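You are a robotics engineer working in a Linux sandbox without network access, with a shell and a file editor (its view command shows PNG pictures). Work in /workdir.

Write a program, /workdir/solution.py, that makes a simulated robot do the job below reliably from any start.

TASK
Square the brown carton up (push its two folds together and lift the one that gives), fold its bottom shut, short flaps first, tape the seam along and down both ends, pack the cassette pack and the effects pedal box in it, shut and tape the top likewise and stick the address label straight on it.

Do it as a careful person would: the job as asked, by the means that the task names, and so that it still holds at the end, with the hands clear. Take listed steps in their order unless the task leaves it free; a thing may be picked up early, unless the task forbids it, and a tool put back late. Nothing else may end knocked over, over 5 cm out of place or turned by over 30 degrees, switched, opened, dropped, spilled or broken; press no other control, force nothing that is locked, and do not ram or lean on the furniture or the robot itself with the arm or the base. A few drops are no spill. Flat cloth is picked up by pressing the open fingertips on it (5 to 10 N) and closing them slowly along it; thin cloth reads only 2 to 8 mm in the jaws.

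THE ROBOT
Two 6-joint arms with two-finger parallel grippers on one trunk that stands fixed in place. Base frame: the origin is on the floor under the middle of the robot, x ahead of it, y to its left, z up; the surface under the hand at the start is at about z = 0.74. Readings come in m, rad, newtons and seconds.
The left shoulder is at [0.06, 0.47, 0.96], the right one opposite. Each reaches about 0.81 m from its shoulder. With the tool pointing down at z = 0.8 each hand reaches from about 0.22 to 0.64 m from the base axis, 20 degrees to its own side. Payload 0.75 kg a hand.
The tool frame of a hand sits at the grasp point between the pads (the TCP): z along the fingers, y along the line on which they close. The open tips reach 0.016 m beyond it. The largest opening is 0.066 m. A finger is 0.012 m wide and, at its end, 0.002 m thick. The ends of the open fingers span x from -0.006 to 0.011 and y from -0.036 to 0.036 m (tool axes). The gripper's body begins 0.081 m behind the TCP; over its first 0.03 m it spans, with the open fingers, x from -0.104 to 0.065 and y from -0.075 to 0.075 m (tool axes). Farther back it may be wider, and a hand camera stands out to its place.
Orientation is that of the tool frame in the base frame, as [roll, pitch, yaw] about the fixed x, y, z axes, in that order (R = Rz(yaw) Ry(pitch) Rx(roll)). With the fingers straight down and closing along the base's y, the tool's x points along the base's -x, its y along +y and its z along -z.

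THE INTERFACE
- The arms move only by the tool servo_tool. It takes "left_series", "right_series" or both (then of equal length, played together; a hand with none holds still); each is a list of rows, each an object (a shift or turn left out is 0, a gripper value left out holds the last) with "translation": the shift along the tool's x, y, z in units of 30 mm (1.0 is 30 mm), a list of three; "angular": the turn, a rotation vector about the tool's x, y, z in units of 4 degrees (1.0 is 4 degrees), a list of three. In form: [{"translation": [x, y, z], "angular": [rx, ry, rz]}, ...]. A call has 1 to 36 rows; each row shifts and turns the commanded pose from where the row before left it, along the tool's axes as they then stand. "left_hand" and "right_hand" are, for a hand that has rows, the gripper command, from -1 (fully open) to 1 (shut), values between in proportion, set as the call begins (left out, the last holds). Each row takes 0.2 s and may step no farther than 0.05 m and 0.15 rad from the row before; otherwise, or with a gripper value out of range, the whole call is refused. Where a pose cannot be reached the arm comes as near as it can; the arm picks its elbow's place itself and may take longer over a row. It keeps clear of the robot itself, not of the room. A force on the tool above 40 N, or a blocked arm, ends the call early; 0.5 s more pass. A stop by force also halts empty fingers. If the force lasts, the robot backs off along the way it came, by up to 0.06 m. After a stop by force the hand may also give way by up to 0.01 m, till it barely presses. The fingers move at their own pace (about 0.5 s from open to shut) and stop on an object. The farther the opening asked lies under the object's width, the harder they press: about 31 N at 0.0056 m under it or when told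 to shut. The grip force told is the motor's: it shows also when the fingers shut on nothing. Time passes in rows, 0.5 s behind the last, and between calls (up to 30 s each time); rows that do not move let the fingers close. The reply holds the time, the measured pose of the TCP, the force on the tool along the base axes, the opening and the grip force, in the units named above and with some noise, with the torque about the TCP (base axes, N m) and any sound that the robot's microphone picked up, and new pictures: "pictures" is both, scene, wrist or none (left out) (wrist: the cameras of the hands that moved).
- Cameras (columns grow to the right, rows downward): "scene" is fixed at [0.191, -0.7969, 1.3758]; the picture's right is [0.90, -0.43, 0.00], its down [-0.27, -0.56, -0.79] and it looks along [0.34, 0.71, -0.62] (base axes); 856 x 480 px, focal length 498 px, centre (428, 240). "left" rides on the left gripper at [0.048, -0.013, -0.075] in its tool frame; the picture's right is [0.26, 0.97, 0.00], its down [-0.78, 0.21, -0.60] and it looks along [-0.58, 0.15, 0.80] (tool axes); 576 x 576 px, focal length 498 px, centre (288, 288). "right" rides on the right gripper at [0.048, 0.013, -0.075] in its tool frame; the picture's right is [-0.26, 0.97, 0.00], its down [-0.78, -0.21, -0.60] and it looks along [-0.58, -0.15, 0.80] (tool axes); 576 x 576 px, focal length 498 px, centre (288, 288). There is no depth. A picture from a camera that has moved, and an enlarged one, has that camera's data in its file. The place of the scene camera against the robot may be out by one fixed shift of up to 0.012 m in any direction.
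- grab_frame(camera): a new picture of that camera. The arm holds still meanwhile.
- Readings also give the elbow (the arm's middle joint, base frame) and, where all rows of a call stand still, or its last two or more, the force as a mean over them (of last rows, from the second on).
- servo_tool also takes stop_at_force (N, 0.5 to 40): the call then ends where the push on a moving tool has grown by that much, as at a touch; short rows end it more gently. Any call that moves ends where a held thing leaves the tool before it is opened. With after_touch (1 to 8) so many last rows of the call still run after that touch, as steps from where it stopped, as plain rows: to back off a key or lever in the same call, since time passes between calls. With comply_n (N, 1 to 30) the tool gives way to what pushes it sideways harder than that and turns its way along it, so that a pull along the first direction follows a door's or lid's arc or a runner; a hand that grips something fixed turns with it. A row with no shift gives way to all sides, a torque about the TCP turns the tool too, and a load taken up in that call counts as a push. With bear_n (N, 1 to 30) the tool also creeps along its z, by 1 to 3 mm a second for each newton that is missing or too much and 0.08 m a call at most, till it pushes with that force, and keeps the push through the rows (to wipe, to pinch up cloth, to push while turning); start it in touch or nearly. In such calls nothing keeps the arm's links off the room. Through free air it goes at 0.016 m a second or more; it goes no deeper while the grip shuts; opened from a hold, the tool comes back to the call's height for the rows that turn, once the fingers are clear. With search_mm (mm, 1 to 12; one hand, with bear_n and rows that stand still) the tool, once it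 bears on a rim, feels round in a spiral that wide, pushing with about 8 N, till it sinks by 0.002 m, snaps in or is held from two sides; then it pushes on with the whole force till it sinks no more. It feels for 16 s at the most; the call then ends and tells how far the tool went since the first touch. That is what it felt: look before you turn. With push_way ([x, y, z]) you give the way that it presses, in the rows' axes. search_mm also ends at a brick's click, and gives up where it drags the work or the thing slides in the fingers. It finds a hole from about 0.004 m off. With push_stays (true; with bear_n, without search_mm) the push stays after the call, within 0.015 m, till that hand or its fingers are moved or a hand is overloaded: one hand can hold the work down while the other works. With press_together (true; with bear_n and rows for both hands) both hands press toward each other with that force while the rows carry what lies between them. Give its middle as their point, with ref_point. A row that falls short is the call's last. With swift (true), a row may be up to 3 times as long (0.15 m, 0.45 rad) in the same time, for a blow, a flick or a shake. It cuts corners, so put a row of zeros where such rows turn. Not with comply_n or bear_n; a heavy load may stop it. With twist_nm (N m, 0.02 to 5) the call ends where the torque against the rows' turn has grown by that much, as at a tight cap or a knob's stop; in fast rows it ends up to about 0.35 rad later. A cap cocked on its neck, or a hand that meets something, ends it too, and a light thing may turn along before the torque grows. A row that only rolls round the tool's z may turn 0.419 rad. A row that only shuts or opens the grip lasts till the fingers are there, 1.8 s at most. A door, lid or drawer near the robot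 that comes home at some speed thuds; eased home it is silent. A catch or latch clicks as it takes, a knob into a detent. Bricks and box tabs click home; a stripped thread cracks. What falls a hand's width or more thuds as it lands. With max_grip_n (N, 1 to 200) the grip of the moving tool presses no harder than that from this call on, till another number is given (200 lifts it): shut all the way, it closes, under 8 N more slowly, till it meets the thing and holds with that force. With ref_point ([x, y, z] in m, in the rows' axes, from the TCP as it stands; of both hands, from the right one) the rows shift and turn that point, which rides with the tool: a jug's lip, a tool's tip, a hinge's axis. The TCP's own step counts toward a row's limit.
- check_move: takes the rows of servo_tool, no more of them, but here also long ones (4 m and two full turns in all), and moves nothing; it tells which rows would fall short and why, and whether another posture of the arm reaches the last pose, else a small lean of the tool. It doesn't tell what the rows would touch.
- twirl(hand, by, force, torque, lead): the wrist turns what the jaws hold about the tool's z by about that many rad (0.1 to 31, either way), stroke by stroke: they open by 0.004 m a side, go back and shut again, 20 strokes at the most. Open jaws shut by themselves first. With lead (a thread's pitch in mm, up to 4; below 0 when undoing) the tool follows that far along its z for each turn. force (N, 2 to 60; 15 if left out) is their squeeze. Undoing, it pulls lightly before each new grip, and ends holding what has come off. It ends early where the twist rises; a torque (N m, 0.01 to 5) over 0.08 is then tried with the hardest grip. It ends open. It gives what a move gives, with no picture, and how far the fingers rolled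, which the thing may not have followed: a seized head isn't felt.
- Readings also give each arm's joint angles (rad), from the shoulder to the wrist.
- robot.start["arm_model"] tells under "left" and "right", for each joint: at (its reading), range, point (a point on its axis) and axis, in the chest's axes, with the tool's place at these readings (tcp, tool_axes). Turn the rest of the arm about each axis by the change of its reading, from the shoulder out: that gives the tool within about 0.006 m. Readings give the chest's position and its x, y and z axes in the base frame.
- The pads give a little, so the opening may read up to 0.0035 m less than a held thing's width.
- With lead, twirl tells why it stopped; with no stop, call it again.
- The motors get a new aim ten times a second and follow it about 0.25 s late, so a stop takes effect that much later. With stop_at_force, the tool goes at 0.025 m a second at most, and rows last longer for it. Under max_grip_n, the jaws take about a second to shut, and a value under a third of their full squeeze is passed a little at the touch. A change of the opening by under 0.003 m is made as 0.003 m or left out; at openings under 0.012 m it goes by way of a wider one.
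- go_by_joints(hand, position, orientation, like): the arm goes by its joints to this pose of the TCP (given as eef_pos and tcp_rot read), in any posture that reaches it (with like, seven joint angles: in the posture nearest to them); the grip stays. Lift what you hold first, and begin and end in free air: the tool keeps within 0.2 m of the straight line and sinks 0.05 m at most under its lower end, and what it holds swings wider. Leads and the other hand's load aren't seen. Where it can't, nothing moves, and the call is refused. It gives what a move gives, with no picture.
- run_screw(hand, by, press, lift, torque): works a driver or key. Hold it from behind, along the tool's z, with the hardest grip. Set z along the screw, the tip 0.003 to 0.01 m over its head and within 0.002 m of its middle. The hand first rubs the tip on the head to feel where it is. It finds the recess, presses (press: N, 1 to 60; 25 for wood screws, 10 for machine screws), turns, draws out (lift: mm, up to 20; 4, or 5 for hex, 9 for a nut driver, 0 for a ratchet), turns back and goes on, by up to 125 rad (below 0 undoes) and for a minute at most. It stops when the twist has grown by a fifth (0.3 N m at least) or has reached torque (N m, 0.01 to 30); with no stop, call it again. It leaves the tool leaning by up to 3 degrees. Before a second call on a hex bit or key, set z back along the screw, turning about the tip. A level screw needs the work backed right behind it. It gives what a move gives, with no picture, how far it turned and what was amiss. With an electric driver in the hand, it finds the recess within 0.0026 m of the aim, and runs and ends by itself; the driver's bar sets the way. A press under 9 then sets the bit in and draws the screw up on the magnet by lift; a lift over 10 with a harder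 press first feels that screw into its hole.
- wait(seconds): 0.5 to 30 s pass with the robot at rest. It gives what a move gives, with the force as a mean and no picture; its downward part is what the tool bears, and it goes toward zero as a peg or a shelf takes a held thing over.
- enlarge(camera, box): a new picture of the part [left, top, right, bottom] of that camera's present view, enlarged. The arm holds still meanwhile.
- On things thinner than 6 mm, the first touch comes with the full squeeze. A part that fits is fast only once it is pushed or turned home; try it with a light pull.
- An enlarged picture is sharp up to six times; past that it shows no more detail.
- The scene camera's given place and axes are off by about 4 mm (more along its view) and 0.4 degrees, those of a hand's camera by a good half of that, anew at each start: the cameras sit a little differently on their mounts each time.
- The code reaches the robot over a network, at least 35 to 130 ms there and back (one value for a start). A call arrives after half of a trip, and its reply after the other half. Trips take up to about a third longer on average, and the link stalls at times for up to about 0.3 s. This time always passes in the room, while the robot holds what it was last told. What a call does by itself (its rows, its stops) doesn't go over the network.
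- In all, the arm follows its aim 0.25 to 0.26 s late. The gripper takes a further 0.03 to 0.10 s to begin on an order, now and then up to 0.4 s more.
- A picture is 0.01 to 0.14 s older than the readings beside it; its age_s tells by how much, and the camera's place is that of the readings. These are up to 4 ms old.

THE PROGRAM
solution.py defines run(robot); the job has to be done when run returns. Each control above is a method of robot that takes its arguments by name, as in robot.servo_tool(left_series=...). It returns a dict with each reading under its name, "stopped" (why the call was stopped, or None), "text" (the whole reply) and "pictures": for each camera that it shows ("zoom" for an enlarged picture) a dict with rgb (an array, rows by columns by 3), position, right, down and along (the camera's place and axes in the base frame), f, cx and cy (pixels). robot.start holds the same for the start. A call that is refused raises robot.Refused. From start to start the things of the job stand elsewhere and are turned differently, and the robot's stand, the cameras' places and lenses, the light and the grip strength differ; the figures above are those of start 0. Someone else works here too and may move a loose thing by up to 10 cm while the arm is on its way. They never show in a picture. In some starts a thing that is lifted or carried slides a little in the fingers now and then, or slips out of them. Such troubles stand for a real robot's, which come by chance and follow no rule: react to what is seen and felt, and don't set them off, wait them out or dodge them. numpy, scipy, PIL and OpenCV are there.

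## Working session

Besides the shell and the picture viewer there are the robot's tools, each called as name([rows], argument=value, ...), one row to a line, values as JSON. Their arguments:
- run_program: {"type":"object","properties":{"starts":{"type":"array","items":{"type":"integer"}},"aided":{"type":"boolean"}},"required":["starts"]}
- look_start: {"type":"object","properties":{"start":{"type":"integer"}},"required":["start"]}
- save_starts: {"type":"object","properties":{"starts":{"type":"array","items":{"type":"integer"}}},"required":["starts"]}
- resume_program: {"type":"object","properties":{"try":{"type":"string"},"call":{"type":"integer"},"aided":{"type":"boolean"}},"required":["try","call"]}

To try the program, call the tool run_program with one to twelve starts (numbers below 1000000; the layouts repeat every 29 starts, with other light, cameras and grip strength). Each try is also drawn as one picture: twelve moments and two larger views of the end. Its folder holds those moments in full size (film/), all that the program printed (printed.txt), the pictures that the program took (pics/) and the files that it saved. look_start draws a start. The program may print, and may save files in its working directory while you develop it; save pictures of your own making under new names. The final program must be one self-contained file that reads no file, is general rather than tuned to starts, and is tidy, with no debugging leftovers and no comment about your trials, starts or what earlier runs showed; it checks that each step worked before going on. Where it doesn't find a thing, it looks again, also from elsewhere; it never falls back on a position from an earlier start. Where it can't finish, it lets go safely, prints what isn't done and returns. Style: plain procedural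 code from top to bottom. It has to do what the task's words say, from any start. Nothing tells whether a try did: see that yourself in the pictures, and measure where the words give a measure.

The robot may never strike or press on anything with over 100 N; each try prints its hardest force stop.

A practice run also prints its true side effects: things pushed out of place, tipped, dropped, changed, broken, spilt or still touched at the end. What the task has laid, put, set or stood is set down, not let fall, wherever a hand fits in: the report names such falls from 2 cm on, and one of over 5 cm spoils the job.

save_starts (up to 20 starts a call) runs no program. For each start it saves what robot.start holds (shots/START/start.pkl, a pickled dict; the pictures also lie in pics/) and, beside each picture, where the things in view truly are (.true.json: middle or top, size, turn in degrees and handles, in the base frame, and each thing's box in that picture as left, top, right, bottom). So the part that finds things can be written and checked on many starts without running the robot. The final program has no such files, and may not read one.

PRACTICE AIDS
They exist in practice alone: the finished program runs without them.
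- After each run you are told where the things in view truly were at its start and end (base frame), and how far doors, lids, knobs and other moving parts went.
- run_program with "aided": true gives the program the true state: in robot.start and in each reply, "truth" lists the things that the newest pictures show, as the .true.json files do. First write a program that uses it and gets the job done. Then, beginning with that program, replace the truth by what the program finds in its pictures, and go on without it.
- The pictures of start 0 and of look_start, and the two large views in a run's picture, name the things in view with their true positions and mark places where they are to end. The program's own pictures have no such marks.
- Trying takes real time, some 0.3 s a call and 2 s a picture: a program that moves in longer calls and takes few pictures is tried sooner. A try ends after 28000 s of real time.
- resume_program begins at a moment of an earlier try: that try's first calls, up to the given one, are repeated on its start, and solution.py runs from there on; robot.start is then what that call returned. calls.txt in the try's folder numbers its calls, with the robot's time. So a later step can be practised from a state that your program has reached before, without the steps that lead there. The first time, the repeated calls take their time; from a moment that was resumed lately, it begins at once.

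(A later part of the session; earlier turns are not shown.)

```bash
cd /workdir; wc -l f/*.py; cat f/50_find.py
```

```text
   116 f/10_base.py
   155 f/20_arm.py
   292 f/25_move.py
   254 f/30_see.py
   181 f/40_cal.py
   399 f/50_find.py
   222 f/55_poses.py
   234 f/58_places.py
   186 f/60_carry.py
   115 f/62_square.py
   128 f/64_fold.py
   102 f/66_tape.py
   144 f/68_pack.py
    45 f/90_run.py
  2573 total
# ---------------------------------------------------------------- the things on the table
# A thing that stands on the table has the pose (x, y, yaw).

CARTON, CASSETTE, PEDAL, LABEL, GUN = 'carton', 'cassette pack', 'effects pedal box', 'label', 'tape gun'
GOODS = {PEDAL: vec(0.105, 0.052, 0.048), CASSETTE: vec(0.112, 0.054, 0.070)}
COLOUR = {PEDAL: 'teal', CASSETTE: 'orange'}
LABEL_LENGTH, LABEL_WIDTH, FEEDER_TOP = 0.114, 0.076, 0.815
LONG, SHORT, FLAP = 0.21, 0.15, 0.075                  # the carton's walls and flaps
ROLL, ROLLER, ROLLER_RADIUS = vec(0.0365, 0.01, 0), vec(0.1415, -0.051, 0), 0.0115
HANDLE = vec(-0.153, -0.03, -0.014), vec(-0.023, -0.004, 0.014)
GUN_HEIGHT = 0.769
GOOD_FIT = 0.12


def axes_of(pose, z=TABLE):
    return at_height(pose, z), about_axis(2, np.radians(pose[2]))


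def boxes_of(name, pose):
    """The boxes that the arms keep clear of. The label points to its free end."""
    if name in GOODS:
        corners = [(GOODS[name] * vec(-0.5, -0.5, 0), GOODS[name] * vec(0.5, 0.5, 1))]
    elif name == LABEL:
        corners = [((-0.087, -0.061, 0), (0.035, 0.061, 0.073))]
    elif name == GUN:
        return gun_boxes(*axes_of(pose, GUN_HEIGHT))
    else:
        corners = [((-LONG / 2, -0.126, 0), (LONG / 2 + SHORT, 0.126, 0.009))]
    return [block(*axes_of(pose), low, high) for low, high in corners]


def gun_boxes(p, R):
    return [block(p, R, *corners) for corners in (HANDLE, ((-0.02, -0.05, -0.028), (0.085, 0.06, 0.028)),
                                                  ((0.085, -0.063, -0.028), (0.153, -0.005, 0.028)))]


def circle(middle, radius, count):
    return middle + radius * vec([heading(a) for a in np.arange(count) * 360 / count])


def gun_model():
    handle = faces_of(block(np.zeros(3), np.eye(3), HANDLE[0] + 0.002, HANDLE[1] - 0.002))
    faces, lines = [handle], [outline(handle), outline(circle(ROLL + UP * 0.025, 0.038, 16))]
    for middle, radius, half, count in ((ROLL, 0.053, 0.024, 24), (ROLLER, ROLLER_RADIUS, 0.026, 8)):
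        rim = circle(middle - UP * half, radius, count)
        lines += [outline(rim), outline(rim + 2 * half * UP)]
        caps = rim[(np.arange(count // 2)[:, None] + [0, 1, count // 2, count // 2 + 1]) % count]
        faces += [[face(a, b - a, 2 * half * UP) for a, b in outline(rim)], caps, caps + 2 * half * UP]
    return np.vstack(faces), np.vstack(lines)


def flat_model():
    """The upper layer of the flat carton: fold A is at -x, and fold C, which gives, at +x."""
    a, slot, c = -LONG / 2, SHORT - LONG / 2, LONG / 2 + SHORT
    lines = [[(a - 0.001, -0.047, 0.008), (a - 0.001, 0.047, 0.008)], [(c + 0.001, -0.05, 0.011), (c + 0.001, 0.05, 0.011)]]
    for side, (start, end, hinge, low, high) in product((1, -1), ((a + 0.003, slot - 0.003, 0.047, 0.008, 0.012),
                                                                  (slot + 0.002, c - 0.002, 0.0505, 0.015, 0.011))):
        flap = face(vec(start, side * hinge, low), vec(end - start, 0, high - low), vec(0, side * FLAP, 0))
        lines += list(outline(flap)[1:])
    return face(vec(a, -0.125, 0), vec(c - a, 0, 0), vec(0, 0.25, 0))[None] + UP * TABLE, vec(lines) + UP * TABLE


def model_of(name):
    """The faces and lines of a thing that stands at (0, 0, 0)."""
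    if name == GUN:
        return [part + UP * GUN_HEIGHT for part in gun_model()]
    if name == CARTON:
        return flat_model()
    if name == LABEL:
        faces = face(vec(-LABEL_LENGTH / 2, -LABEL_WIDTH / 2, FEEDER_TOP), vec(LABEL_LENGTH, 0, 0),
                     vec(0, LABEL_WIDTH, 0))[None]
    else:
        faces = faces_of(boxes_of(name, np.zeros(3))[0])
    return faces, outline(faces)


def shape_of(name):
    faces, lines = model_of(name)
    return lambda pose: (placed(faces, pose), placed(lines, pose))


def colour_maps(view):
    red, yellow, bright = np.moveaxis(tints(view.rgb) - S.table_tint[view.camera], -1, 0)
    pixel = view.f / max(norm(view.p - vec(0.5, -0.1, TABLE)), 0.35)
    dips = cv2.morphologyEx(bright.astype('f4'), cv2.MORPH_BLACKHAT, np.ones((2 * int(0.006 * pixel) + 1,) * 2))
    brown = cv2.GaussianBlur(ramp(np.abs(red), 0.25, 0.12) * ramp(np.abs(yellow), 0.3, 0.15), (0, 0), 0.008 * pixel)
    maps = {'orange': ramp(red, 0.2, 0.32) * ramp(red, 0.8, 0.62) * ramp(yellow, -0.25, -0.12),
            'red': ramp(red, 0.4, 0.6) * ramp(yellow, -0.02, -0.15),
            'teal': ramp(red, -0.42, -0.56),
            'white': ramp(bright, 0.15, 0.4) * ramp(yellow, -0.1, -0.2),
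            'dark': ramp(bright, -0.15, -0.4) * ramp(yellow, -0.15, -0.28) * ramp(red, 0.1, -0.05),
            'brown': brown,
            'table': ramp(yellow, -0.17, -0.08),
            'slot': 3 * cv2.GaussianBlur(ramp(dips, 0.1, 0.45) * ramp(brown, 0.4, 0.6), (0, 0), 0.004 * pixel)}
    return {colour: values.astype('f4') for colour, values in maps.items()}


def colour_marks(name):
    """Groups of points on and around a thing: (colour, points, weight of the group)."""
    if name in GOODS:
        colour, (a, b, c) = COLOUR[name], GOODS[name]
        body = grid(np.linspace(-0.46, 0.46, 6) * a, vec(-0.42, 0, 0.42) * b, TABLE + vec(0.1, 0.5, 0.95) * c)
        return [(colour, body, 1.3), (colour, circle(UP * (TABLE + c / 2), 0.09, 12), -0.7)]
    if name == LABEL:
        around = np.vstack([grid(np.linspace(-0.07, 0.01, 5), (-0.048, 0.048), [FEEDER_TOP]),
                            grid([-0.068], np.linspace(-0.04, 0.04, 6), [FEEDER_TOP])])
        sheet = grid(np.linspace(-0.052, 0.052, 7), np.linspace(-0.034, 0.034, 5), [FEEDER_TOP])
        return [('white', sheet, 0.7), ('dark', around, 0.5), ('white', around, -0.5), ('dark', sheet, -0.3)]
    if name == GUN:
        handle = grid(np.linspace(-0.148, -0.028, 10), (-0.024, -0.01), [GUN_HEIGHT + 0.01])
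        top = ROLL + UP * (GUN_HEIGHT + 0.025)
        return [('red', handle, 0.5), ('red', np.vstack([circle(top, 0.015, 4), circle(top, 0.032, 10)]), 0.5),
                ('red', circle(top, 0.047, 10), -0.4)]
    across, slot = np.r_[np.linspace(0.056, 0.12, 6), -np.linspace(0.056, 0.12, 6)], SHORT - LONG / 2
    beside = np.vstack([grid((slot - 0.02, slot + 0.02), across[::2], [TABLE + 0.012]),
                        grid([slot], (-0.15, -0.025, 0, 0.025, 0.15), [TABLE + 0.012])])
    sheet = grid(np.linspace(-0.09, 0.24, 5), (-0.11, 0, 0.11), [TABLE + 0.012])
    return [('slot', grid([slot], across, [TABLE + 0.012]), 0.8), ('slot', beside, -1), ('brown', sheet, 0.3)]


def colours(view):
    if not hasattr(view, 'colours'):
        view.colours = colour_maps(view)
    return view.colours


def resembles(view, name, pose):
    """Whether what the picture shows of a thing at this pose has its colours. None if it shows too little."""
    marks = []
    for colour, points, weight in colour_marks(name):
        seen = visible(view, placed(points, pose), np.zeros((0, 4, 3)), name)
        if seen.mean() >= 0.3:
            marks.append((colours(view)[colour], points[seen], weight))
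    if sum(weight for _, _, weight in marks if weight > 0) < 0.5:
        return None
    return match(view, marks, pose) / sum(weight for _, _, weight in marks if weight > 0) > 0.4


def spot(view, name, low=(0.2, -0.8, -180), high=(0.8, 0.42, 180)):
    """Searches a picture for a thing by its colours and then by its edges. None if it is not there."""
    def allowed(poses):
        points = poses * vec(1, 1, 0) + UP * (TABLE + 0.03)
        gaps = [box_distance(points, box) for other in (GUN, 'leaflet') if other != name
                for box in S.things.get(other, [])]
        return (np.min(gaps, 0) > 0.02) & (poses[:, 0] > S.near_edge) & (poses[:, 1] < S.left_edge)

    marks = [(colours(view)[colour], points, weight) for colour, points, weight in colour_marks(name)]
    guesses = [scan(view, marks, low, high, allowed)[0]]
    if name in GOODS:
        guesses += [guesses[0] + vec(0, 0, by) for by in (-25, 25)]
    if name == CARTON:
        guesses.append(vec(*placed(vec([[2 * SHORT - LONG, 0, 0]]), guesses[0])[0, :2], wrap(guesses[0][2] + 180)))
    pose, _, quality = best_fit([view], shape_of(name), guesses, (0.008, 0.008, 6), name)
    return pose if quality > GOOD_FIT and resembles(view, name, pose) else None


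def table_edges(view):
    """The x of the table's near edge and the y of its left edge."""
    def edge(places, points_at):
        shares = []
        for place in places:
            points = np.vstack([points_at(place + step) for step in (-0.02, -0.01, 0.01, 0.02)])
            pixels = project(view, points)
            seen = (inside(view, pixels) & ~behind_arms(view, points)).reshape(4, -1).all(0)
            table = sample(colours(view)['table'], pixels).reshape(4, -1)[:, seen]
            shares.append(vec(-1, -1, 1, 1) @ table.sum(1) / (seen.sum() + 3) / 2)
        return places[np.argmax(np.abs(shares))] if np.abs(shares).max() > 0.25 else None

    near = edge(np.arange(0.14, 0.4, 0.004), lambda x: grid([x], np.arange(-0.6, 0.2, 0.02), [TABLE]))
    left = edge(np.arange(0.2, 0.5, 0.004), lambda y: grid(np.arange(0.36, 0.9, 0.015), [y], [TABLE]))
    return near or 0.3, left or 0.3


def note(name, pose):
    S.pose[name], S.things[name] = vec(pose), boxes_of(name, pose)


def is_free(h):
    return not len(S.carried[h]) and not S.force[h].any()


def view_from(h, target, way, far=0.3):
    """Takes the hand's camera to a place that lies this way from the target. None if it cannot get there."""
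    options = [q for _ in range(300)
               for q in postures(h, *looking(h, target + unit(unit(way) + S.rng.normal(0, 0.2, 3)) * far, target,
                                             S.rng.uniform(0, 360))) if slack(h, q) > 0.15]
    for q in sorted(options, key=lambda q: norm(q - S.q[h]))[:80]:
        if clearance(h, q, width=WIDE)[0] > S.gap + 0.01 and route(h, q) is not None:
            travel(h, q)
            grip(h, WIDE)
            return picture(h)
    return None


def table_views(first):
    """Pictures of the table, one after the other: from the scene camera, then from the free hands."""
    yield first
    free = [h for h in HANDS if is_free(h)]
    for h in free:
        park(h)
    yield picture(SCENE)
    for h, x, y in ((RIGHT, 0.48, -0.55), (LEFT, 0.5, 0.15), (RIGHT, 0.48, -0.2), (LEFT, 0.38, 0.05),
                    (LEFT, 0.6, 0.25), (RIGHT, 0.4, -0.68), (RIGHT, 0.6, -0.45)):
        view = view_from(h, vec(x, y, TABLE), UP, 0.42) if h in free else None
        if view:
            yield view
            park(h)


def locate(name, first=None):
    """Searches the whole table for a thing."""
    for view in table_views(first or picture(SCENE)):
        pose = spot(view, name)
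        if pose is not None:
            return note(name, pose)
    raise Trouble(f'the {name} was not found')


def look_again(name, *hands):
    """Brings a thing's pose up to date from close by, and searches for the thing if it has gone."""
    def refit(guess, spread):
        pose, score, quality = fit(views, shape_of(name), guess, spread, name)
        verdicts = [resembles(view, name, pose) for view in views]
        agreed = any(verdicts) or all(verdict is None for verdict in verdicts)
        return score * agreed, quality * agreed, pose

    before, span = S.pose[name], vec(0.13, 0.13, 180)
    views = [picture(h) for h in hands] + [close_up(S.things[name][0][0], 0.25 if name in (CARTON, GUN) else 0.16)]
    found = [refit(before, (0.006, 0.006, 4))]
    if found[0][1] < 2 * GOOD_FIT:
        spotted = [spot(view, name, before - span, before + span) for view in views]
        found += [refit(pose, (0.003, 0.003, 2)) for pose in spotted if pose is not None]
    _, quality, pose = max(found, key=lambda option: option[0])
    if quality > (GOOD_FIT if name == CARTON else 1.5 * GOOD_FIT):
        return note(name, pose)
    for h in hands:
        back_off(h)
    locate(name)


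def back_off(h, by=0.06, along=0.5):
    """Draws the hand back along its fingers and up, if it has room for that."""
    p, R = aim(h)
    for share in (along, 0.5, 0.2, 0):
        way = unit(UP * (1 - share) - R[:, 2] * share)
        plan = follow(h, S.goal[h], line((p, R), (p + way * by, R), 0.012, 6))
        if way[2] > -0.05 and plan is not None and clearance(h, plan[-1], [*S.things, 'arm', 'table'])[0] > 0.004:
            move(h, (p + way * by, R), step=0.012)
            return True
    return False


def survey():
    view = picture(SCENE)
    S.near_edge, S.left_edge = table_edges(view)
    for name in (GUN, CARTON, LABEL, *GOODS):
        locate(name, view)
    del S.things['unseen']
    S.gap = 0.02


# ---------------------------------------------------------------- the opened carton
# Lying on its side, it has the pose (x, y, yaw, opening angle). Standing, it has the pose
# (x, y, yaw, shear, and the angles of its four upper flaps), and its rim is at S.rim.
# It then has the axes d (from end B to end A) and f (from the near wall to the far one).

NEAR, END_A, FAR, END_B = 4, 5, 6, 7
HALF_LONG, HALF_SHORT, END = 0.1067, 0.0767, 0.1085     # to the hinges, and to the outside of an end
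BOARD = 0.0035
BOTTOM_UP, UPRIGHT, FLOOR = 0.913, 0.8395, 0.748


def tube(corners, axis, angles, lower_flaps):
    faces = []
    for (a, b), hinge, angle in zip(outline(vec(corners)), (0.0505, 0.047) * 2, angles):
        along = unit(b - a)
        inward = np.cross(axis, along)
        inward = inward * np.sign(inward @ (np.mean(corners, 0) - a))
        a2, width = a + along * 0.004, b - a - along * 0.008
        faces += [face(a - axis * 0.0505, b - a, axis * (0.0505 + hinge)),
                  face(a2 + axis * hinge - (inward * cos(angle) - axis * sin(angle)) * 0.001 * sin(angle), width,
                       FLAP * (axis * cos(angle) + inward * sin(angle)))]
        if lower_flaps:
            faces.append(face(a2 - axis * hinge, width, -axis * FLAP))
    faces = vec(faces)
    per_wall = faces.reshape(4, -1, 4, 3)
    lines = [outline(per_wall[:, 0])[k::4] for k in ((1,) if lower_flaps else (0, 1))]
    return faces, np.vstack(lines + [outline(per_wall[:, 1:])[k::4] for k in (1, 2, 3)] + [outline(per_wall[:, 1])[::4]])


def lying(pose):
    o, R = axes_of(pose, TABLE + 0.001)
    u, wall = R[:, 0] * (LONG / 2 + 0.002), (R[:, 0] * cos(pose[3]) + UP * sin(pose[3])) * (SHORT + 0.005)
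    return tube([o - u, o + u, o + u + wall, o - u + wall], -R[:, 1], [0] * 4, True)


def standing(pose):
    c, d = at_height(pose, S.rim - 0.047), heading(pose[2]) * (HALF_LONG + 0.001)
    f = heading(pose[2] - 90 + pose[3]) * (HALF_SHORT + 0.001)
    return tube([c - d - f, c + d - f, c + d + f, c - d + f], UP, pose[4:], S.rim == BOTTOM_UP)


def note_carton(pose):
    S.pose[CARTON] = pose = vec(pose)
    o, R = axes_of(pose)
    points = ((lying if len(pose) == 4 else standing)(pose)[0].reshape(-1, 3) - o) @ R
    S.things[CARTON] = [block(o, R, points.min(0) - 0.001, points.max(0) + 0.003)]
    if len(pose) > 4:
        S.c, S.d, S.f = at_height(pose, S.rim), R[:, 0], -R[:, 1]


def on_carton(s, w, z):
    """A place along d, along f and above the rim."""
    return S.c + S.d * s + S.f * w + UP * z


def is_taped():
    return len(S.pose[CARTON]) > 4 and S.rim in S.taped


def look_at_carton(*hands, expect=None):
    """Brings the opened carton's pose up to date. expect gives the angles that should have changed."""
    guess = S.pose[CARTON].copy()
    shape, spread = (lying, vec(0.006, 0.006, 3, 4)) if len(guess) == 4 else (standing, vec(0.006, 0.006, 3, 1, *[3] * 4))
    if is_taped():
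        spread[4:] = 0.001
    for k, angle in (expect or {}).items():
        guess[k] = angle
    views = [picture(h) for h in hands] + [close_up(S.things[CARTON][0][0], 0.23)]
    near = [guess] + [guess + np.pad(by, (0, len(guess) - 3)) for by in grid((-0.015, 0.015), (-0.015, 0.015), [0])]
    pose, _, quality = best_fit(views, shape, near, spread, CARTON)
    if quality < GOOD_FIT:
        around = grid(*[np.linspace(-0.1, 0.1, 9)] * 2, (-12, 0, 12))
        pose, _, quality = best_fit(views, shape, guess + np.pad(around, ((0, 0), (0, len(guess) - 3))), spread, CARTON)
    for h in HANDS:
        view = view_from(h, S.things[CARTON][0][0], UP, 0.4) if quality < GOOD_FIT and is_free(h) else None
        if view:
            views.append(view)
            pose, _, quality = best_fit([view], shape, guess + np.pad(around, ((0, 0), (0, len(guess) - 3))), spread, CARTON)
    if quality < GOOD_FIT:
        raise Trouble('the carton was not found')
    for k in expect or {}:
        tries = [np.r_[pose[:k], angle, pose[k + 1:]] for angle in np.arange(2, 125, 12)]
        freed = np.where(np.arange(len(pose)) == k, 4, spread / 4)
        expected, other = fit(views, shape, pose, freed, CARTON), best_fit(views, shape, tries, freed, CARTON)
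        pose = other[0] if other[1] > expected[1] + 3.5 else expected[0]
    note_carton(fit(views, shape, pose, spread / 2, CARTON)[0] if expect else pose)
    return S.pose[CARTON]


def carton_views(point, way):
    """Pictures of a place on the carton that faces this way: from the scene camera, then from the free hands."""
    if unit(corrected(S.scene).p - point) @ way > 0.3:
        yield close_up(point, 0.15)
    for h in sorted(HANDS, key=lambda h: norm(point + way - SHOULDER[h])):
        view = view_from(h, point, way + 0.7 * UP, 0.28) if is_free(h) else None
        if view:
            yield view


def sight_of(points, way):
    """The picture that shows the most of these points on the carton, and which of them it shows."""
    best = None, np.zeros(len(points), bool)
    for view in carton_views(points.mean(0), way):
        seen = visible(view, points + way * 0.006, standing(S.pose[CARTON])[0], CARTON)
        if seen.mean() > 0.7:
            return view, seen
        if seen.sum() > best[1].sum():
            best = view, seen
    if best[1].mean() < 0.4:
        raise Trouble('no camera can see that part of the carton')
    return best


def patch(s, w, z):
    return vec([on_carton(*point) for point in product(s, w, z)])


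def is_packed(name):
    """Whether the colour of one of the goods shows inside the carton."""
    top = FLOOR + GOODS[name][2] - S.rim
    points = patch(np.linspace(-0.09, 0.09, 19), np.linspace(-0.06, 0.06, 13), [top])
    view, seen = sight_of(points, UP)
    return sample(colours(view)[COLOUR[name]], project(view, points[seen])).sum() > 12


def tape_share(points, way):
    """How much of a line of points on the carton is yellower than the card on both sides of it."""
    rows = vec([points + S.f * w for w in (-0.045, 0, 0.045)])
    view, seen = sight_of(rows.reshape(-1, 3), way)
    seen, yellow = seen.reshape(3, -1), sample(tints(view.rgb)[..., 1], project(view, rows))
    return (yellow[1][seen[1]] > np.median(yellow[::2][seen[::2]]) + 0.15).mean()


def tape_shares():
    """How much tape there is along the seam and down each end."""
    along, down = np.linspace(-0.095, 0.095, 12), np.linspace(-0.03, -0.008, 5)
    shares = [tape_share(patch(along, (-0.008, 0.008), [TOP]), UP)]
    return shares + [tape_share(patch([END * side], (-0.008, 0.008), down), S.d * side) for side in (1, -1)]
```

```bash
cd /workdir; cat f/90_run.py; cat f/30_see.py
```

```text
# ---------------------------------------------------------------- the job

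def get_to_know_the_table():
    calibrate()
    survey()
    choose_site()


def open_carton():
    attempt(square_up)
    attempt(stand_up)


def shut_and_tape():
    fold_flaps()
    attempt(tape_seam, tries=2)


def pack_goods():
    attempt(turn_over)
    for name in GOODS:
        attempt(pack, name)


def label_carton():
    attempt(take_label)
    stick_label()
    if abs(label_on_carton()[2]) > 6:
        raise Trouble('the label is not straight')
    for h in HANDS:
        park(h)


def run(robot):
    steps = [('finding the things', get_to_know_the_table), ('squaring the carton up', open_carton),
             ('shutting and taping the bottom', shut_and_tape), ('packing the goods', pack_goods),
             ('shutting and taping the top', shut_and_tape), ('sticking the label on', label_carton)]
    wake(robot)
    for k, (_, step) in enumerate(steps):
        try:
            step()
        except Exception as trouble:
            print(f'Stopped, since {trouble}. Not done: {", ".join(name for name, _ in steps[k:])}.')
            return give_up()
    print('The carton is packed, taped and labelled.')
# ---------------------------------------------------------------- seeing

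SCENE = 'scene'


def mount(h):
    """Where a hand's camera sits, in tool axes."""
    s = SIDE[h]
    return vec(0.048, 0.013 * s, -0.075), frame(vec(-0.579, -0.153 * s, 0.801), vec(-0.255 * s, 0.967, 0))


def view_of(picture, camera):
    """A picture with its camera's pose as the robot reports it."""
    R = frame(vec(picture['along']), vec(picture['right']))
    return SimpleNamespace(rgb=picture['rgb'], camera=camera, p=vec(picture['position']), R=R, f=picture['f'],
                           middle=vec(picture['cx'], picture['cy']) - 0.5,
                           q={h: S.q[h] - S.offset[h] for h in HANDS}, width=dict(S.width))


def true_pose(view, offset, errors):
    """The camera's real pose, given the joint offsets and the errors of the cameras' mounts."""
    error = errors[view.camera]
    p, R = view.p + view.R @ error[:3], view.R @ rot(error[3:])
    if view.camera == SCENE:
        return p, R
    q = view.q[view.camera]
    (a, b), (Ra, Rb) = tool_pose(view.camera, vec(q, q + offset[view.camera]))
    return b + Rb @ Ra.T @ (p - a), Rb @ Ra.T @ R


def corrected(view):
    p, R = true_pose(view, S.offset, S.camera_error)
    return SimpleNamespace(**{**vars(view), 'p': p, 'R': R})


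def raw_view(camera):
    return view_of(S.robot.grab_frame(camera=camera)['pictures'][camera], camera)


def picture(camera):
    return corrected(raw_view(camera))


def raw_close_up(point, radius):
    """An enlarged scene picture that shows a ball of this radius."""
    scene = corrected(S.scene)
    size = vec(scene.rgb.shape[1::-1])
    half = np.minimum(size / size[1] * radius * scene.f / ((point - scene.p) @ scene.R[:, 2]), size / 2)
    middle = np.clip(project(scene, point), half, size - half)
    box = [int(round(x)) for x in np.r_[middle - half, middle + half]]
    return view_of(S.robot.enlarge(camera=SCENE, box=box)['pictures']['zoom'], SCENE)


def close_up(point, radius):
    return corrected(raw_close_up(point, radius))


def project(view, points):
    d = (points - view.p) @ view.R
    return view.middle + view.f * d[..., :2] / np.maximum(d[..., 2:], 0.01)


def inside(view, pixels, margin=2):
    return ((pixels > margin) & (pixels < vec(view.rgb.shape[1::-1]) - margin - 1)).all(-1)


def sample(image, pixels):
    """The image's values at an array of pixel positions."""
    flat = pixels.reshape(-1, 2).astype(np.float32)
    padded = np.resize(flat, (len(flat) // 1000 + 1, 1000, 2))
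    values = cv2.remap(image, padded, None, cv2.INTER_LINEAR, borderMode=cv2.BORDER_REPLICATE)
    return values.reshape(-1, *image.shape[2:])[:len(flat)].reshape(pixels.shape[:-1] + image.shape[2:])


def behind_balls(eye, points, centres, radii):
    """Which points are hidden from the eye by the balls."""
    rays, centres = unit(points - eye), centres - eye
    along = rays @ centres.T
    return (((centres ** 2).sum(-1) - along ** 2 < radii ** 2) & (along > 0)
            & (along < norm(points - eye)[:, None])).any(1)


def behind_arms(view, points):
    hidden = np.zeros(len(points), bool)
    for h in HANDS:
        centres, radii = arm_balls(h, (view.q[h] + S.offset[h])[None], view.width[h], carried=False)
        apart = norm(centres[0] - view.p) > radii + 0.012
        hidden |= behind_balls(view.p, points, centres[0][apart], radii[apart] * 1.1 + 0.002)
    return hidden


def looking(h, eye, target, roll):
    """The tool pose that puts the hand's camera at the eye, turned toward the target."""
    along = unit(target - eye)
    p, R = mount(h)
    R = frame(along, turn(along, roll) @ np.cross(along, vec(0.6, 0.1, 0.8))) @ R.T
    return eye - R @ p, R


def tints(rgb):
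    """Redness, yellowness and brightness, all as logarithms."""
    r, g, b = np.moveaxis(np.log(cv2.GaussianBlur(rgb.astype(np.float32), (0, 0), 0.8) + 5), -1, 0)
    return np.dstack([r - g, g - b, g])


def table_tint(views):
    points = grid(np.arange(0.35, 0.65, 0.01), np.arange(-0.65, 0.25, 0.01), [TABLE])
    pixels = [project(view, points) for view in views]
    values = np.vstack([sample(tints(view.rgb), at)[inside(view, at)] for view, at in zip(views, pixels)])
    return np.median(values[values[:, 1] > np.percentile(values[:, 1], 85) - 0.15], 0)


def ramp(x, zero, one):
    return np.clip((x - zero) / (one - zero), 0, 1)


def placed(points, poses):
    """The points of a thing that stands at (x, y, yaw), for one pose or an array of them."""
    poses = vec(poses)
    R = about_axis(2, np.radians(poses[..., 2]))
    return points @ np.swapaxes(R, -1, -2) + (poses * vec(1, 1, 0))[..., None, :]


def grid(*axes):
    return vec(list(product(*axes)))


def match(view, marks, poses):
    """For each pose (x, y, yaw), how well a thing's marks (map, points, weight) agree with a picture."""
    pixels = [project(view, placed(points, poses)) for _, points, _ in marks]
    return sum(weight * (sample(values, at) * inside(view, at)).mean(-1)
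               for (values, _, weight), at in zip(marks, pixels))


def scan(view, marks, low, high, allowed=lambda poses: True):
    """The pose in a range that matches best, and its score."""
    count = int(np.clip(np.prod((vec(high) - low) / vec(0.016, 0.016, 12)), 3000, 90000))
    poses, spread = S.rng.uniform(low, high, (count, 3)), vec(0.012, 0.012, 8)
    for _ in range(6):
        scores = np.concatenate([match(view, marks, poses[k:k + 5000]) for k in range(0, len(poses), 5000)])
        scores = scores * allowed(poses)
        best = poses[np.argsort(-scores)[:100]]
        poses = np.vstack([best, np.clip(np.repeat(best, 25, 0) + S.rng.normal(0, spread, (2500, 3)), low, high)])
        spread = spread * 0.6
    return best[0], scores.max()


# ---------------------------------------------------------------- fitting shapes to edges
# A shape is a function from a list of numbers to (faces, lines): the parallelograms that
# can hide something, and the lines along which the picture should show an edge.

def face(corner, a, b):
    return vec(corner, corner + a, corner + a + b, corner + b)


def faces_of(box):
    middle, R, half = box
    e = 2 * (R * half).T
    low = middle - e.sum(0) / 2
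    return vec([face(low + k * e[i], e[i - 1], e[i - 2]) for i in range(3) for k in (0, 1)])


def outline(loops):
    return np.stack([loops, np.roll(loops, -1, -2)], -2).reshape(-1, 2, 3)


def behind_faces(eye, points, faces):
    a, b = faces[:, 1] - faces[:, 0], faces[:, 3] - faces[:, 0]
    local = np.linalg.inv(np.stack([a, b, unit(np.cross(a, b))], -1))
    start = np.einsum('fij,fj->fi', local, eye - faces[:, 0])
    end = np.einsum('fij,nfj->nfi', local, points[:, None] - faces[:, 0])
    crosses = (start[:, 2] * end[..., 2] < 0) & (np.abs(end[..., 2]) > 0.001)
    share = start[:, 2] / np.where(crosses, start[:, 2] - end[..., 2], 1)
    hit = start[:, :2] + share[..., None] * (end - start)[..., :2]
    return (crosses & (np.abs(hit - 0.5) < 0.495).all(-1)).any(1)


def visible(view, points, faces, name):
    others = [faces_of(box) for other, boxes in S.things.items() if other not in (name, 'unseen') for box in boxes]
    return (inside(view, project(view, points), 4) & ((points - view.p) @ view.R[:, 2] > 0.03)
            & ~behind_arms(view, points) & ~behind_faces(view.p, points, np.vstack([faces, *others])))


def cut_up(shape, x):
    """A function that gives the ends of the shape's lines, cut into short pieces."""
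    lines = shape(x)[1]
    single = np.unique(np.round(lines.mean(1) * 2000 + 0.123), axis=0, return_index=True)[1]
    counts = np.maximum(np.round(norm(lines[single, 1] - lines[single, 0]) / 0.014), 1).astype(int)
    index = np.repeat(single, counts)
    shares = np.vstack([(np.arange(n)[:, None] + vec(0, 1)) / n for n in counts])[..., None]
    return lambda y: (lambda ends: ends[:, :1] + shares * (ends[:, 1:] - ends[:, :1]))(shape(y)[1][index])


def edge_profiles(view, ends, reach):
    """How much of an edge the picture shows at each pixel across each piece, from 0 to 1."""
    if not hasattr(view, 'levels'):
        view.levels = np.log(cv2.GaussianBlur(view.rgb.astype('f4'), (0, 0), 0.7) + 10)
    a, b = np.moveaxis(project(view, ends), 1, 0)
    normals = unit((b - a)[:, ::-1] * vec(1, -1) + 1e-9)
    along = a[:, None] + np.linspace(0.05, 0.95, 8)[:, None] * (b - a)[:, None]
    across = np.arange(-reach - 1, reach + 2)[:, None] * normals[:, None]
    levels = sample(view.levels, along[:, None] + across[:, :, None]).mean(2)
    steps = levels[:, 2:] - levels[:, :-2]
    steps = norm(steps) + 2 * norm(steps - steps.mean(-1, keepdims=True))
    apart = (a + b)[:, None] / 2 - (a + b) / 2
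    beside = (np.abs((apart * normals).sum(-1)) < 3.5) & (np.abs(normals @ normals.T) > 0.95)
    shared = (beside * np.maximum(1 - norm(apart) / (norm(b - a) + 1), 0)).sum(0)
    return steps / (steps + 0.12), normals, np.minimum(norm(b - a) / 8, 1) / shared


def fit(views, shape, guess, spread, name, rounds=(1, 0.5, 0.2, 0.08)):
    """The numbers near the guess with which the shape's lines lie best on the pictures' edges.

    Also gives the score of the fit, in all and for each visible piece of line.
    """
    guess, spread = vec(guess), vec(spread)
    x, pieces = guess, cut_up(shape, guess)
    for scale in rounds:
        ends = pieces(x)
        moved = vec([pieces(x + step).mean(1) for step in np.diag(spread * 0.01)])
        tables, slopes, length = [], [], 0
        for view in views:
            seen = visible(view, ends.mean(1), shape(x)[0], name)
            if seen.any():
                profiles, normals, weights = edge_profiles(view, ends[seen], 60)
                shifts = project(view, moved[:, seen]) - project(view, ends[seen].mean(1))
                slopes.append((shifts * normals).sum(-1) * 100)
                profiles = profiles - cv2.blur(profiles, (25, 1))
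                slop = max(0.0008, 0.004 * scale) * view.f / norm(ends.mean((0, 1)) - view.p)
                tables.append(weights[:, None] * cv2.GaussianBlur(
                    cv2.dilate(profiles, np.ones((1, 1 + 2 * int(slop)))), (0, 0), max(0.7, slop / 2), sigmaY=0.01))
                length += weights.sum()
        if length < 8:
            return guess, 0, 0
        table, slope = np.vstack(tables), np.hstack(slopes)
        table[:, [0, -1]] = 0
        steps = S.rng.normal(0, scale, (1500, len(x))) * S.rng.uniform(0, 1.3, (1500, 1))
        for k in range(6):
            columns = np.clip(np.round(steps @ slope) + 60, 0, 120).astype(int)
            scores = table[np.arange(len(table)), columns].sum(1)
            order = np.argsort(0.25 * (((x - guess) / spread + steps) ** 2).sum(1) - scores)[:20]
            best, score = steps[order], scores[order[0]]
            change = S.rng.normal(0, scale * 0.5 * 0.65 ** k, (500, len(x))) * (S.rng.random((500, len(x))) < 0.6)
            steps = np.vstack([best, np.repeat(best, 25, 0) + change])
        x = x + best[0] * spread
    return x, score - 0.06 * length, score / length


def best_fit(views, shape, guesses, spread, name):
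    rough = [fit(views, shape, guess, spread, name, (1, 0.3)) for guess in guesses] if len(guesses) > 1 else []
    starts = [x for x, _, _ in sorted(rough, key=lambda found: -found[1])[:3]] or guesses
    return max((fit(views, shape, x, spread, name) for x in starts), key=lambda found: found[1])
```

```bash
cd /workdir; cat f/60_carry.py f/66_tape.py; cat tools/rp.py; ls shots | head -80; ls tools x
```

```text
# ---------------------------------------------------------------- picking up and setting down

WEIGHT = {PEDAL: 2.5, CASSETTE: 2.0, GUN: 2.5}
SQUEEZE = {PEDAL: 18, CASSETTE: 16, GUN: FULL_SQUEEZE}


def has_moved(before, now):
    return norm((now - before)[:3] * vec(1, 1, 0.002)) > 0.02


def reach_for(h, name, poses_at, opening):
    """Takes the hand to the first of its poses at a thing, and gives them anew after a look from there."""
    before = S.pose[name]
    approach(h, *poses_at(before), grip_to=opening)
    if name == CARTON and len(before) > 3:
        look_at_carton(h)
    else:
        look_again(name, h)
    if has_moved(before, S.pose[name]):
        raise Trouble(f'the {name} is not where it was')
    poses = poses_at(S.pose[name])
    if norm(aim(h)[0] - poses[0][0]) > 0.03:
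        approach(h, *poses, grip_to=opening)
    return poses


def close_on(h, what, width, tolerance):
    """Shuts the jaws, and opens them again if they have not met a thing of this width."""
    opening = S.width[h]
    grip(h, 0, SQUEEZE.get(what, FULL_SQUEEZE))
    if abs(S.width[h] - width) > tolerance:
        move(h, aim(h), aim(h), grip=opening)
        raise Trouble(f'the {h} hand missed the {what}')
    S.gripped[h] = S.width[h]


def pick(h, name, pose_at, opening, width, onward=()):
    """Grips a thing. pose_at(pose, z) gives the hand's pose at z over its grip."""
    def poses_at(pose):
        return [*(pose_at(pose, z) for z in (0.07, 0.042, 0.014, 0)), *onward]

    over, near, half, down, *_ = reach_for(h, name, poses_at, opening)
    move(h, near)
    settle(h)
    for pose in (half, down):
        move(h, pose, step=0.01)
        if lag(h)[2] < -0.008:
            move(h, over, step=0.01)
            raise Trouble(f'a finger came down on the {name}')
    close_on(h, name, width, 0.005)
    balls = in_tool(h, np.vstack([balls_in(box, 0.014) for box in S.things.pop(name)]))
    take_up(h, balls, WEIGHT[name], balls[:, :3].mean(0))
    S.held[h] = name, down, opening


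def haul(h, end):
    """Carries a thing over to a pose, as low as is safe."""
    for z in (0.04, 0.07, 0.1, 0.15, 0.2):
        poses = [(at_height(aim(h)[0], end[0][2] + z), aim(h)[1]), moved(end, UP * z)]
        plan = follow(h, S.goal[h], path(h, *poses))
        if is_smooth(plan) and clearance(h, plan[len(path(h, poses[0])) - 1:]).min() > 0.012:
            return move(h, *poses)
    shift(h, UP * max(end[0][2] + 0.1 - aim(h)[0][2], 0))
    approach(h, moved(end, UP * 0.1), end)


def lower(h, poses):
    """Lowers the held thing through the poses, but not beyond a touch: it may have slid in the fingers."""
    floor = 0
    for p, R in poses:
        move(h, (at_height(p, max(p[2], floor)), R), step=0.006)
        if lag(h)[2] < -0.0055:
            floor = where(h)[0][2] - 0.002


def set_down(h, end, pose):
    """Sets the held thing down at its new pose, for which the hand has to be at the end pose."""
    haul(h, end)
    move(h, moved(end, UP * 0.025))
    settle(h)
    lower(h, [moved(end, UP * z) for z in (0.013, 0.005, -0.002)])
    end = at_height(end[0], max(where(h)[0][2], end[0][2])), end[1]
    name, _, opening = S.held.pop(h)
    take_up(h)
    note(name, pose)
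    move(h, end, end, grip=opening)
    shift(h, UP * 0.07, step=0.015)
    look_again(name, h)


def carry(name, place):
    """Moves one of the goods to a place."""
    _, *way = carrying_way(name, place, grips_on(name, S.pose[name]))
    if not way:
        raise Trouble(f'the {name} cannot be moved')
    h, pose_at, poses = way
    park(OTHER[h])
    pick(h, name, pose_at, WIDE, GOODS[name][1] - 0.0015, poses[1:])
    set_down(h, poses[-1], place)
    park(h)


def make_room(zone):
    """Moves the goods that stand in the zone out of it. If there is no good place, they are gripped anew on the way."""
    for _ in range(6):
        gaps = {name: gap_to(zone, S.things[name]) for name in GOODS if name in S.things}
        names = [name for name, gap in gaps.items() if gap < 0.008]
        options = [(*new_place(name, zone), name) for name in names]
        options = [option for option in options if option[0] > gaps[option[2]] + 0.003]
        if all(margin < 0.006 for margin, _, _ in options):
            relays = [(*new_place(name, (), handing_worth), name) for name in names if handing_worth(name, S.pose[name]) < -0.02]
            options = [relay for relay in relays if relay[0] > 0.004] or options
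        if not options:
            return
        _, place, name = max(options, key=lambda option: option[0])
        carry(name, place)


def let_go():
    """Ends all pushing, puts back what is still held, and takes both hands away."""
    for h in HANDS:
        S.gripped[h] = 0
        play({h: [where(h)] * 2})
        if h in S.way_out:
            move(h, *S.way_out.pop(h), step=0.008)
    if len(S.pose.get(CARTON, ())) > 4 and not is_taped():
        note_carton(np.minimum(S.pose[CARTON], vec(*[np.inf] * 4, 45, 180, 45, 180)))
    for h in HANDS:
        if h in S.held and S.width[h] > 0.012:
            name, pose, _ = S.held[h]
            set_down(h, *(gun_return() if name == GUN else (pose, S.pose[name])))
        elif h in S.held:
            name = S.held.pop(h)[0]
            note(name, vec(*where(h)[0][:2], S.pose[name][2]))
        take_up(h)
        if clearance(h, S.q[h], ['arm', 'trunk'])[0] < S.gap:
            move(h, aim(h), aim(h), grip=max(S.width[h], 0.02))
            draw_out(h)
    for h in HANDS:
        park(h)


def give_up():
    """Lets go as well as the arms can."""
    for _ in range(3):
        try:
            return let_go()
        except (Trouble, S.robot.Refused) as trouble:
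            print(f'The hands are not clear yet, since {trouble}.')


def draw_out(h):
    """Draws the fingers back along their length, or else upward, till they are clear of everything."""
    for _ in range(8):
        if clearance(h, S.q[h], ['arm', 'trunk'])[0] > S.gap or not back_off(h, 0.025, along=1.0):
            return


def check_table():
    """Looks whether everything on the table is still where it was."""
    for h in HANDS:
        park(h)
    view = picture(SCENE)
    for name in [name for name in (GUN, LABEL, *GOODS) if name in S.things]:
        if resembles(view, name, S.pose[name]) is False:
            look_again(name)
    if len(S.pose[CARTON]) == 3:
        look_again(CARTON)
    else:
        look_at_carton(expect=None if is_taped() else dict(list(enumerate(S.pose[CARTON]))[4:]))


def attempt(step, *details, tries=4):
    """Does a step, and begins it afresh when it has gone wrong."""
    for tried in range(1, tries + 1):
        try:
            if tried > 1:
                let_go()
                check_table()
            return step(*details)
        except Trouble as trouble:
            if tried == tries:
                raise
            print(f'Trying again, since {trouble}.')


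# ---------------------------------------------------------------- taping

def see_gun():
    """Measures how the gun sits in the right hand."""
    (p, R), (origin, axes), model = where(RIGHT), S.gun, gun_model()

    def seat(x):
        Q = rot(np.radians(x[3:]))
        return Q @ origin + x[:3], Q @ axes

    def shape(x):
        return [p + (seat(x)[0] + part @ seat(x)[1].T) @ R.T for part in model]

    views = [close_up(p + R @ (origin + axes @ ROLL), 0.16), picture(RIGHT)]
    guesses = [vec(0, 0, 0, 0, by, 0) for by in (-16, -8, 0, 8, 16)]
    x, _, quality = best_fit(views, shape, guesses, (0.002, 0.001, 0.002, 1, 4, 1), GUN)
    if quality < GOOD_FIT:
        raise Trouble('the tape gun is not in the hand as it should be')
    S.gun = origin, axes = seat(x)
    take_up(RIGHT, np.vstack([balls_in(box, 0.02) for box in gun_boxes(origin, axes)]), WEIGHT[GUN], origin + axes @ vec(0.04, -0.01, 0))
    S.contact[RIGHT] = origin + axes @ ROLLER


def roll(*keys, off=NO_FORCE, step=0.005):
    move(RIGHT, *(moved(taping(*key), off) for key in keys), step=step, spin=4)


def take_gun():
    pose_at = best_gun_grip()
    pick(RIGHT, GUN, pose_at, 0.05, 0.024, [pose_at(S.pose[GUN], z) for z in (0.03, 0.12)])
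    (p, R), (origin, axes) = where(RIGHT), axes_of(S.pose[GUN], GUN_HEIGHT)
    S.gun = R.T @ (origin - p), R.T @ axes
    move(RIGHT, pose_at(S.pose[GUN], 0.03), pose_at(S.pose[GUN], 0.12), step=0.012)
    see_gun()


def get_ready_to_tape():
    """The left hand holds the flaps shut, and the right one brings the gun's roller to end B."""
    hold_shut()
    take_gun()
    approach(RIGHT, taping(-0.17, 0.09, 80), *tape_way())
    see_gun()
    roll((-0.17, 0.025, 80), (-0.15, -0.02, 110), (-0.135, -0.05, 125), step=0.01)
    settle(RIGHT)
    see_gun()


def run_tape():
    """Runs the tape up end B, along the seam and down end A, and cuts it."""
    at, r = END + ROLLER_RADIUS, ROLLER_RADIUS
    press(LEFT, -UP * 18)
    roll((-at - 0.008, -0.055, 125))
    wall = feel(RIGHT, taping(-at, -0.055, 125), S.d * 5.5)
    roll((-at, -0.01, 125, 5.5, 1), (-at, -0.01, 125), (-at - 0.003, 0.01, 115), (-END - 0.005, 0.022, 95), (-0.098, 0.02, 80), off=wall)
    top = feel(RIGHT, moved(taping(-0.098, r, 80), wall), -UP * 7)
    roll((-0.05, r, 74, 1, -7), (0.01, r, 70, 1, -7), off=wall + top)

    del S.way_out[LEFT]
    move(LEFT, holding(0.06, 0), holding(0.06, 0.008), holding(0.075, 0.02), holding(0.12, 0.03), step=0.006)
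    approach(LEFT, steadying(0.045, 0.035), steadying(0, 0.01), steadying(0, 0), grip_to=0)
    move(LEFT, steadying(0, 0.01), step=0.012)
    move(LEFT, steadying(0, 0), (*steadying(0, 0), -UP * 22), step=0.005)

    roll((0.06, r, 56, 1, -9), (0.098, r, 45, 1, -9), (0.098, r, 45), (0.105, 0.024, 42), (END + 0.024, 0.02, 38),
         (at + 0.012, -0.012, 32), off=wall + top)
    wall = top + feel(RIGHT, moved(taping(at, -0.012, 32), top), -S.d * 5.5)
    roll((at, -0.035, 28, -5.5, -1), (at, -0.055, 25, -5.5, -1), (at, -0.055, 28, -5), off=wall)
    S.heard = ''
    roll((at, -0.055, 35, -4), (at, -0.055, 55, -4), off=wall)
    if 'snap' not in S.heard:
        roll((at, -0.06, 65, -4), (at, -0.06, 55, -4), off=wall)
    roll((at, -0.055, 55), (at + 0.015, -0.06, 55), (at + 0.028, -0.065, 55), off=wall)
    if 'snap' not in S.heard:
        raise Trouble('the tape was not cut')

    move(LEFT, steadying(0, 0), steadying(0.01, 0.025), steadying(0.08, 0.09), step=0.01)
    park(LEFT)
    roll(*TAPE_EXIT, step=0.02)


def put_gun_back():
    see_gun()
    end, _ = gun_return()
    approach(RIGHT, moved(end, UP * 0.11), end)
    see_gun()
    set_down(RIGHT, *gun_return())


def tape_seam():
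    attempt(get_ready_to_tape)
    run_tape()
    put_gun_back()
    park(RIGHT)
    S.taped.add(S.rim)
    look_at_carton()
    seam, *ends = tape_shares()
    if seam < 0.5:
        S.taped.remove(S.rim)
    if min(seam, *ends) < 0.5:
        raise Trouble('the tape does not lie along the seam and down both ends')


# offline replay helpers
import glob,pickle,json,os,sys,time
exec(''.join(open(f).read() for f in sorted(glob.glob('/workdir/f/*.py'))))
np.set_printoptions(precision=3,suppress=True,linewidth=220)
def records(run):
    f=open(glob.glob(f'/workdir/runs/{run}*')[0]+'/rec.pkl','rb'); out=[]
    try:
        while True: out.append(pickle.load(f))
    except (EOFError,pickle.UnpicklingError): pass
    return out
def decode(r): return {**r,'pictures':{a:{**b,'rgb':cv2.imdecode(b['rgb'],1)} for a,b in r['pictures'].items()}}
class Done(Exception): pass
class Replay:
    class Refused(Exception): pass
    def __init__(s,recs,n): s.r={x[1]:x for x in recs if x[0]=='reply'}; s.n=n; s.T={}
    def __getattr__(s,name):
        def g(**k):
            s.n+=1; s.k=k
            if s.n not in s.r or s.r[s.n][2]!=name: raise Done(f'{s.n} {name}')
            r=decode(s.r[s.n][3]); s.T.update({t['name']:t for t in r.get('truth',[])}); return r
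        return g
def at(recs,name,k=0):
    x=[x for x in recs if x[0]=='call' and x[2]==name][k]; a,kw,d,T=pickle.loads(x[3])
    vars(S).clear(); vars(S).update(d); vars(S).setdefault('heard',''); S.robot=Replay(recs,x[1]); S.robot.T=T; S.scene.rgb=np.zeros((480,856,3),np.uint8); return a,kw
def save(p,rgb): cv2.imwrite(p,np.ascontiguousarray(rgb[:,:,::-1]))
def tile(ims,cols,w,path='/workdir/view/a.png'):
    ims=[cv2.resize(i,(w,int(i.shape[0]*w/i.shape[1])),interpolation=cv2.INTER_AREA) for i in ims]; rows=[]
    for k in range(0,len(ims),cols):
        r=ims[k:k+cols]; H=max(i.shape[0] for i in r); rows.append(np.hstack([np.pad(i,((0,H-i.shape[0]),(0,0),(0,0))) for i in r]+[np.zeros((H,w*(cols-len(r)),3),np.uint8)]))
    save(path,np.vstack(rows))
TN={'carton':'brown carton','cassette pack':'cassette pack','effects pedal box':'effects pedal box','label':'address label','tape gun':'red tape gun'}
def tpose(T,name):
    t=T.get(TN[name])
    return None if t is None else vec(*t['centre'][:2],t['yaw']-(90 if name==LABEL else 0))
def perr(x,t,name):
    if x is None or t is None: return None
    return vec((x[0]-t[0])*1000,(x[1]-t[1])*1000,wrap(x[2]-t[2],180 if name in GOODS else 360)).round(1)
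def draw(view,shape,x,name,col=(0,255,0),im=None):
    im=np.ascontiguousarray(view.rgb.copy()) if im is None else im; e=cut_up(shape,x)(x); v=visible(view,e.mean(1),shape(x)[0],name)
    for a,b in project(view,e[v]): cv2.line(im,tuple((a*16).astype(int).tolist()),tuple(((a+(b-a)*0.6)*16).astype(int).tolist()),col,1,cv2.LINE_AA,4)
    return im
def start_state(n):
    st=pickle.load(open(f'/workdir/shots/{n}/start.pkl','rb')); vars(S).clear(); S.rng=np.random.default_rng(0)
    for name in 'q width goal sent force way trim bend carried load contact rest pose held gripped way_out'.split(): setattr(S,name,{})
    S.offset={h:np.zeros(6) for h in HANDS}; S.camera_error={c:np.zeros(6) for c in (SCENE,LEFT,RIGHT)}; S.things={'wall':[block(np.zeros(3),np.eye(3),(0.95,-2,0),(2,2,2))]}; S.gap=0.015; S.heard=''; S.taped=set()
    take_readings(st); S.scene=view_of(st['pictures'][SCENE],SCENE)
    for h in HANDS: take_up(h); aim_here(h)
    T={}; S.table_tint={SCENE:table_tint([S.scene])}; note_leaflet(find_leaflet(S.scene)); S.near_edge,S.left_edge=table_edges(S.scene)
    for c in ('left','right','scene'): T.update({t['name']:t for t in json.load(open(f'/workdir/shots/{n}/pics/000_{c}.true.json'))['things']})
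    return st,T
0
1
10
11
12
13
14
15
16
17
18
19
2
20
21
22
23
24
25
26
27
28
3
4
5
6
7
8
9
tools:
cal.py
cal2.py
cal3.py
coll.py
colr.py
dev.py
dry.py
e.py
fplan.py
fr.py
last.sh
lay.py
lg.sh
lplan.py
ls.sh
mont.py
moved.py
ov.py
pics.py
plan.py
rd.py
rp.py
st.py
stiff.py
stiff2.py
stiff3.py
sweep.sh
top.py
tplan.py
tplan2.py
v1.py
v2.py
w1.py
w2.py

x:
a.py
b.py
c1.py
c2.py
dev.py
dev2.py
hooks.py
id.py
pb.py
q1.py
```

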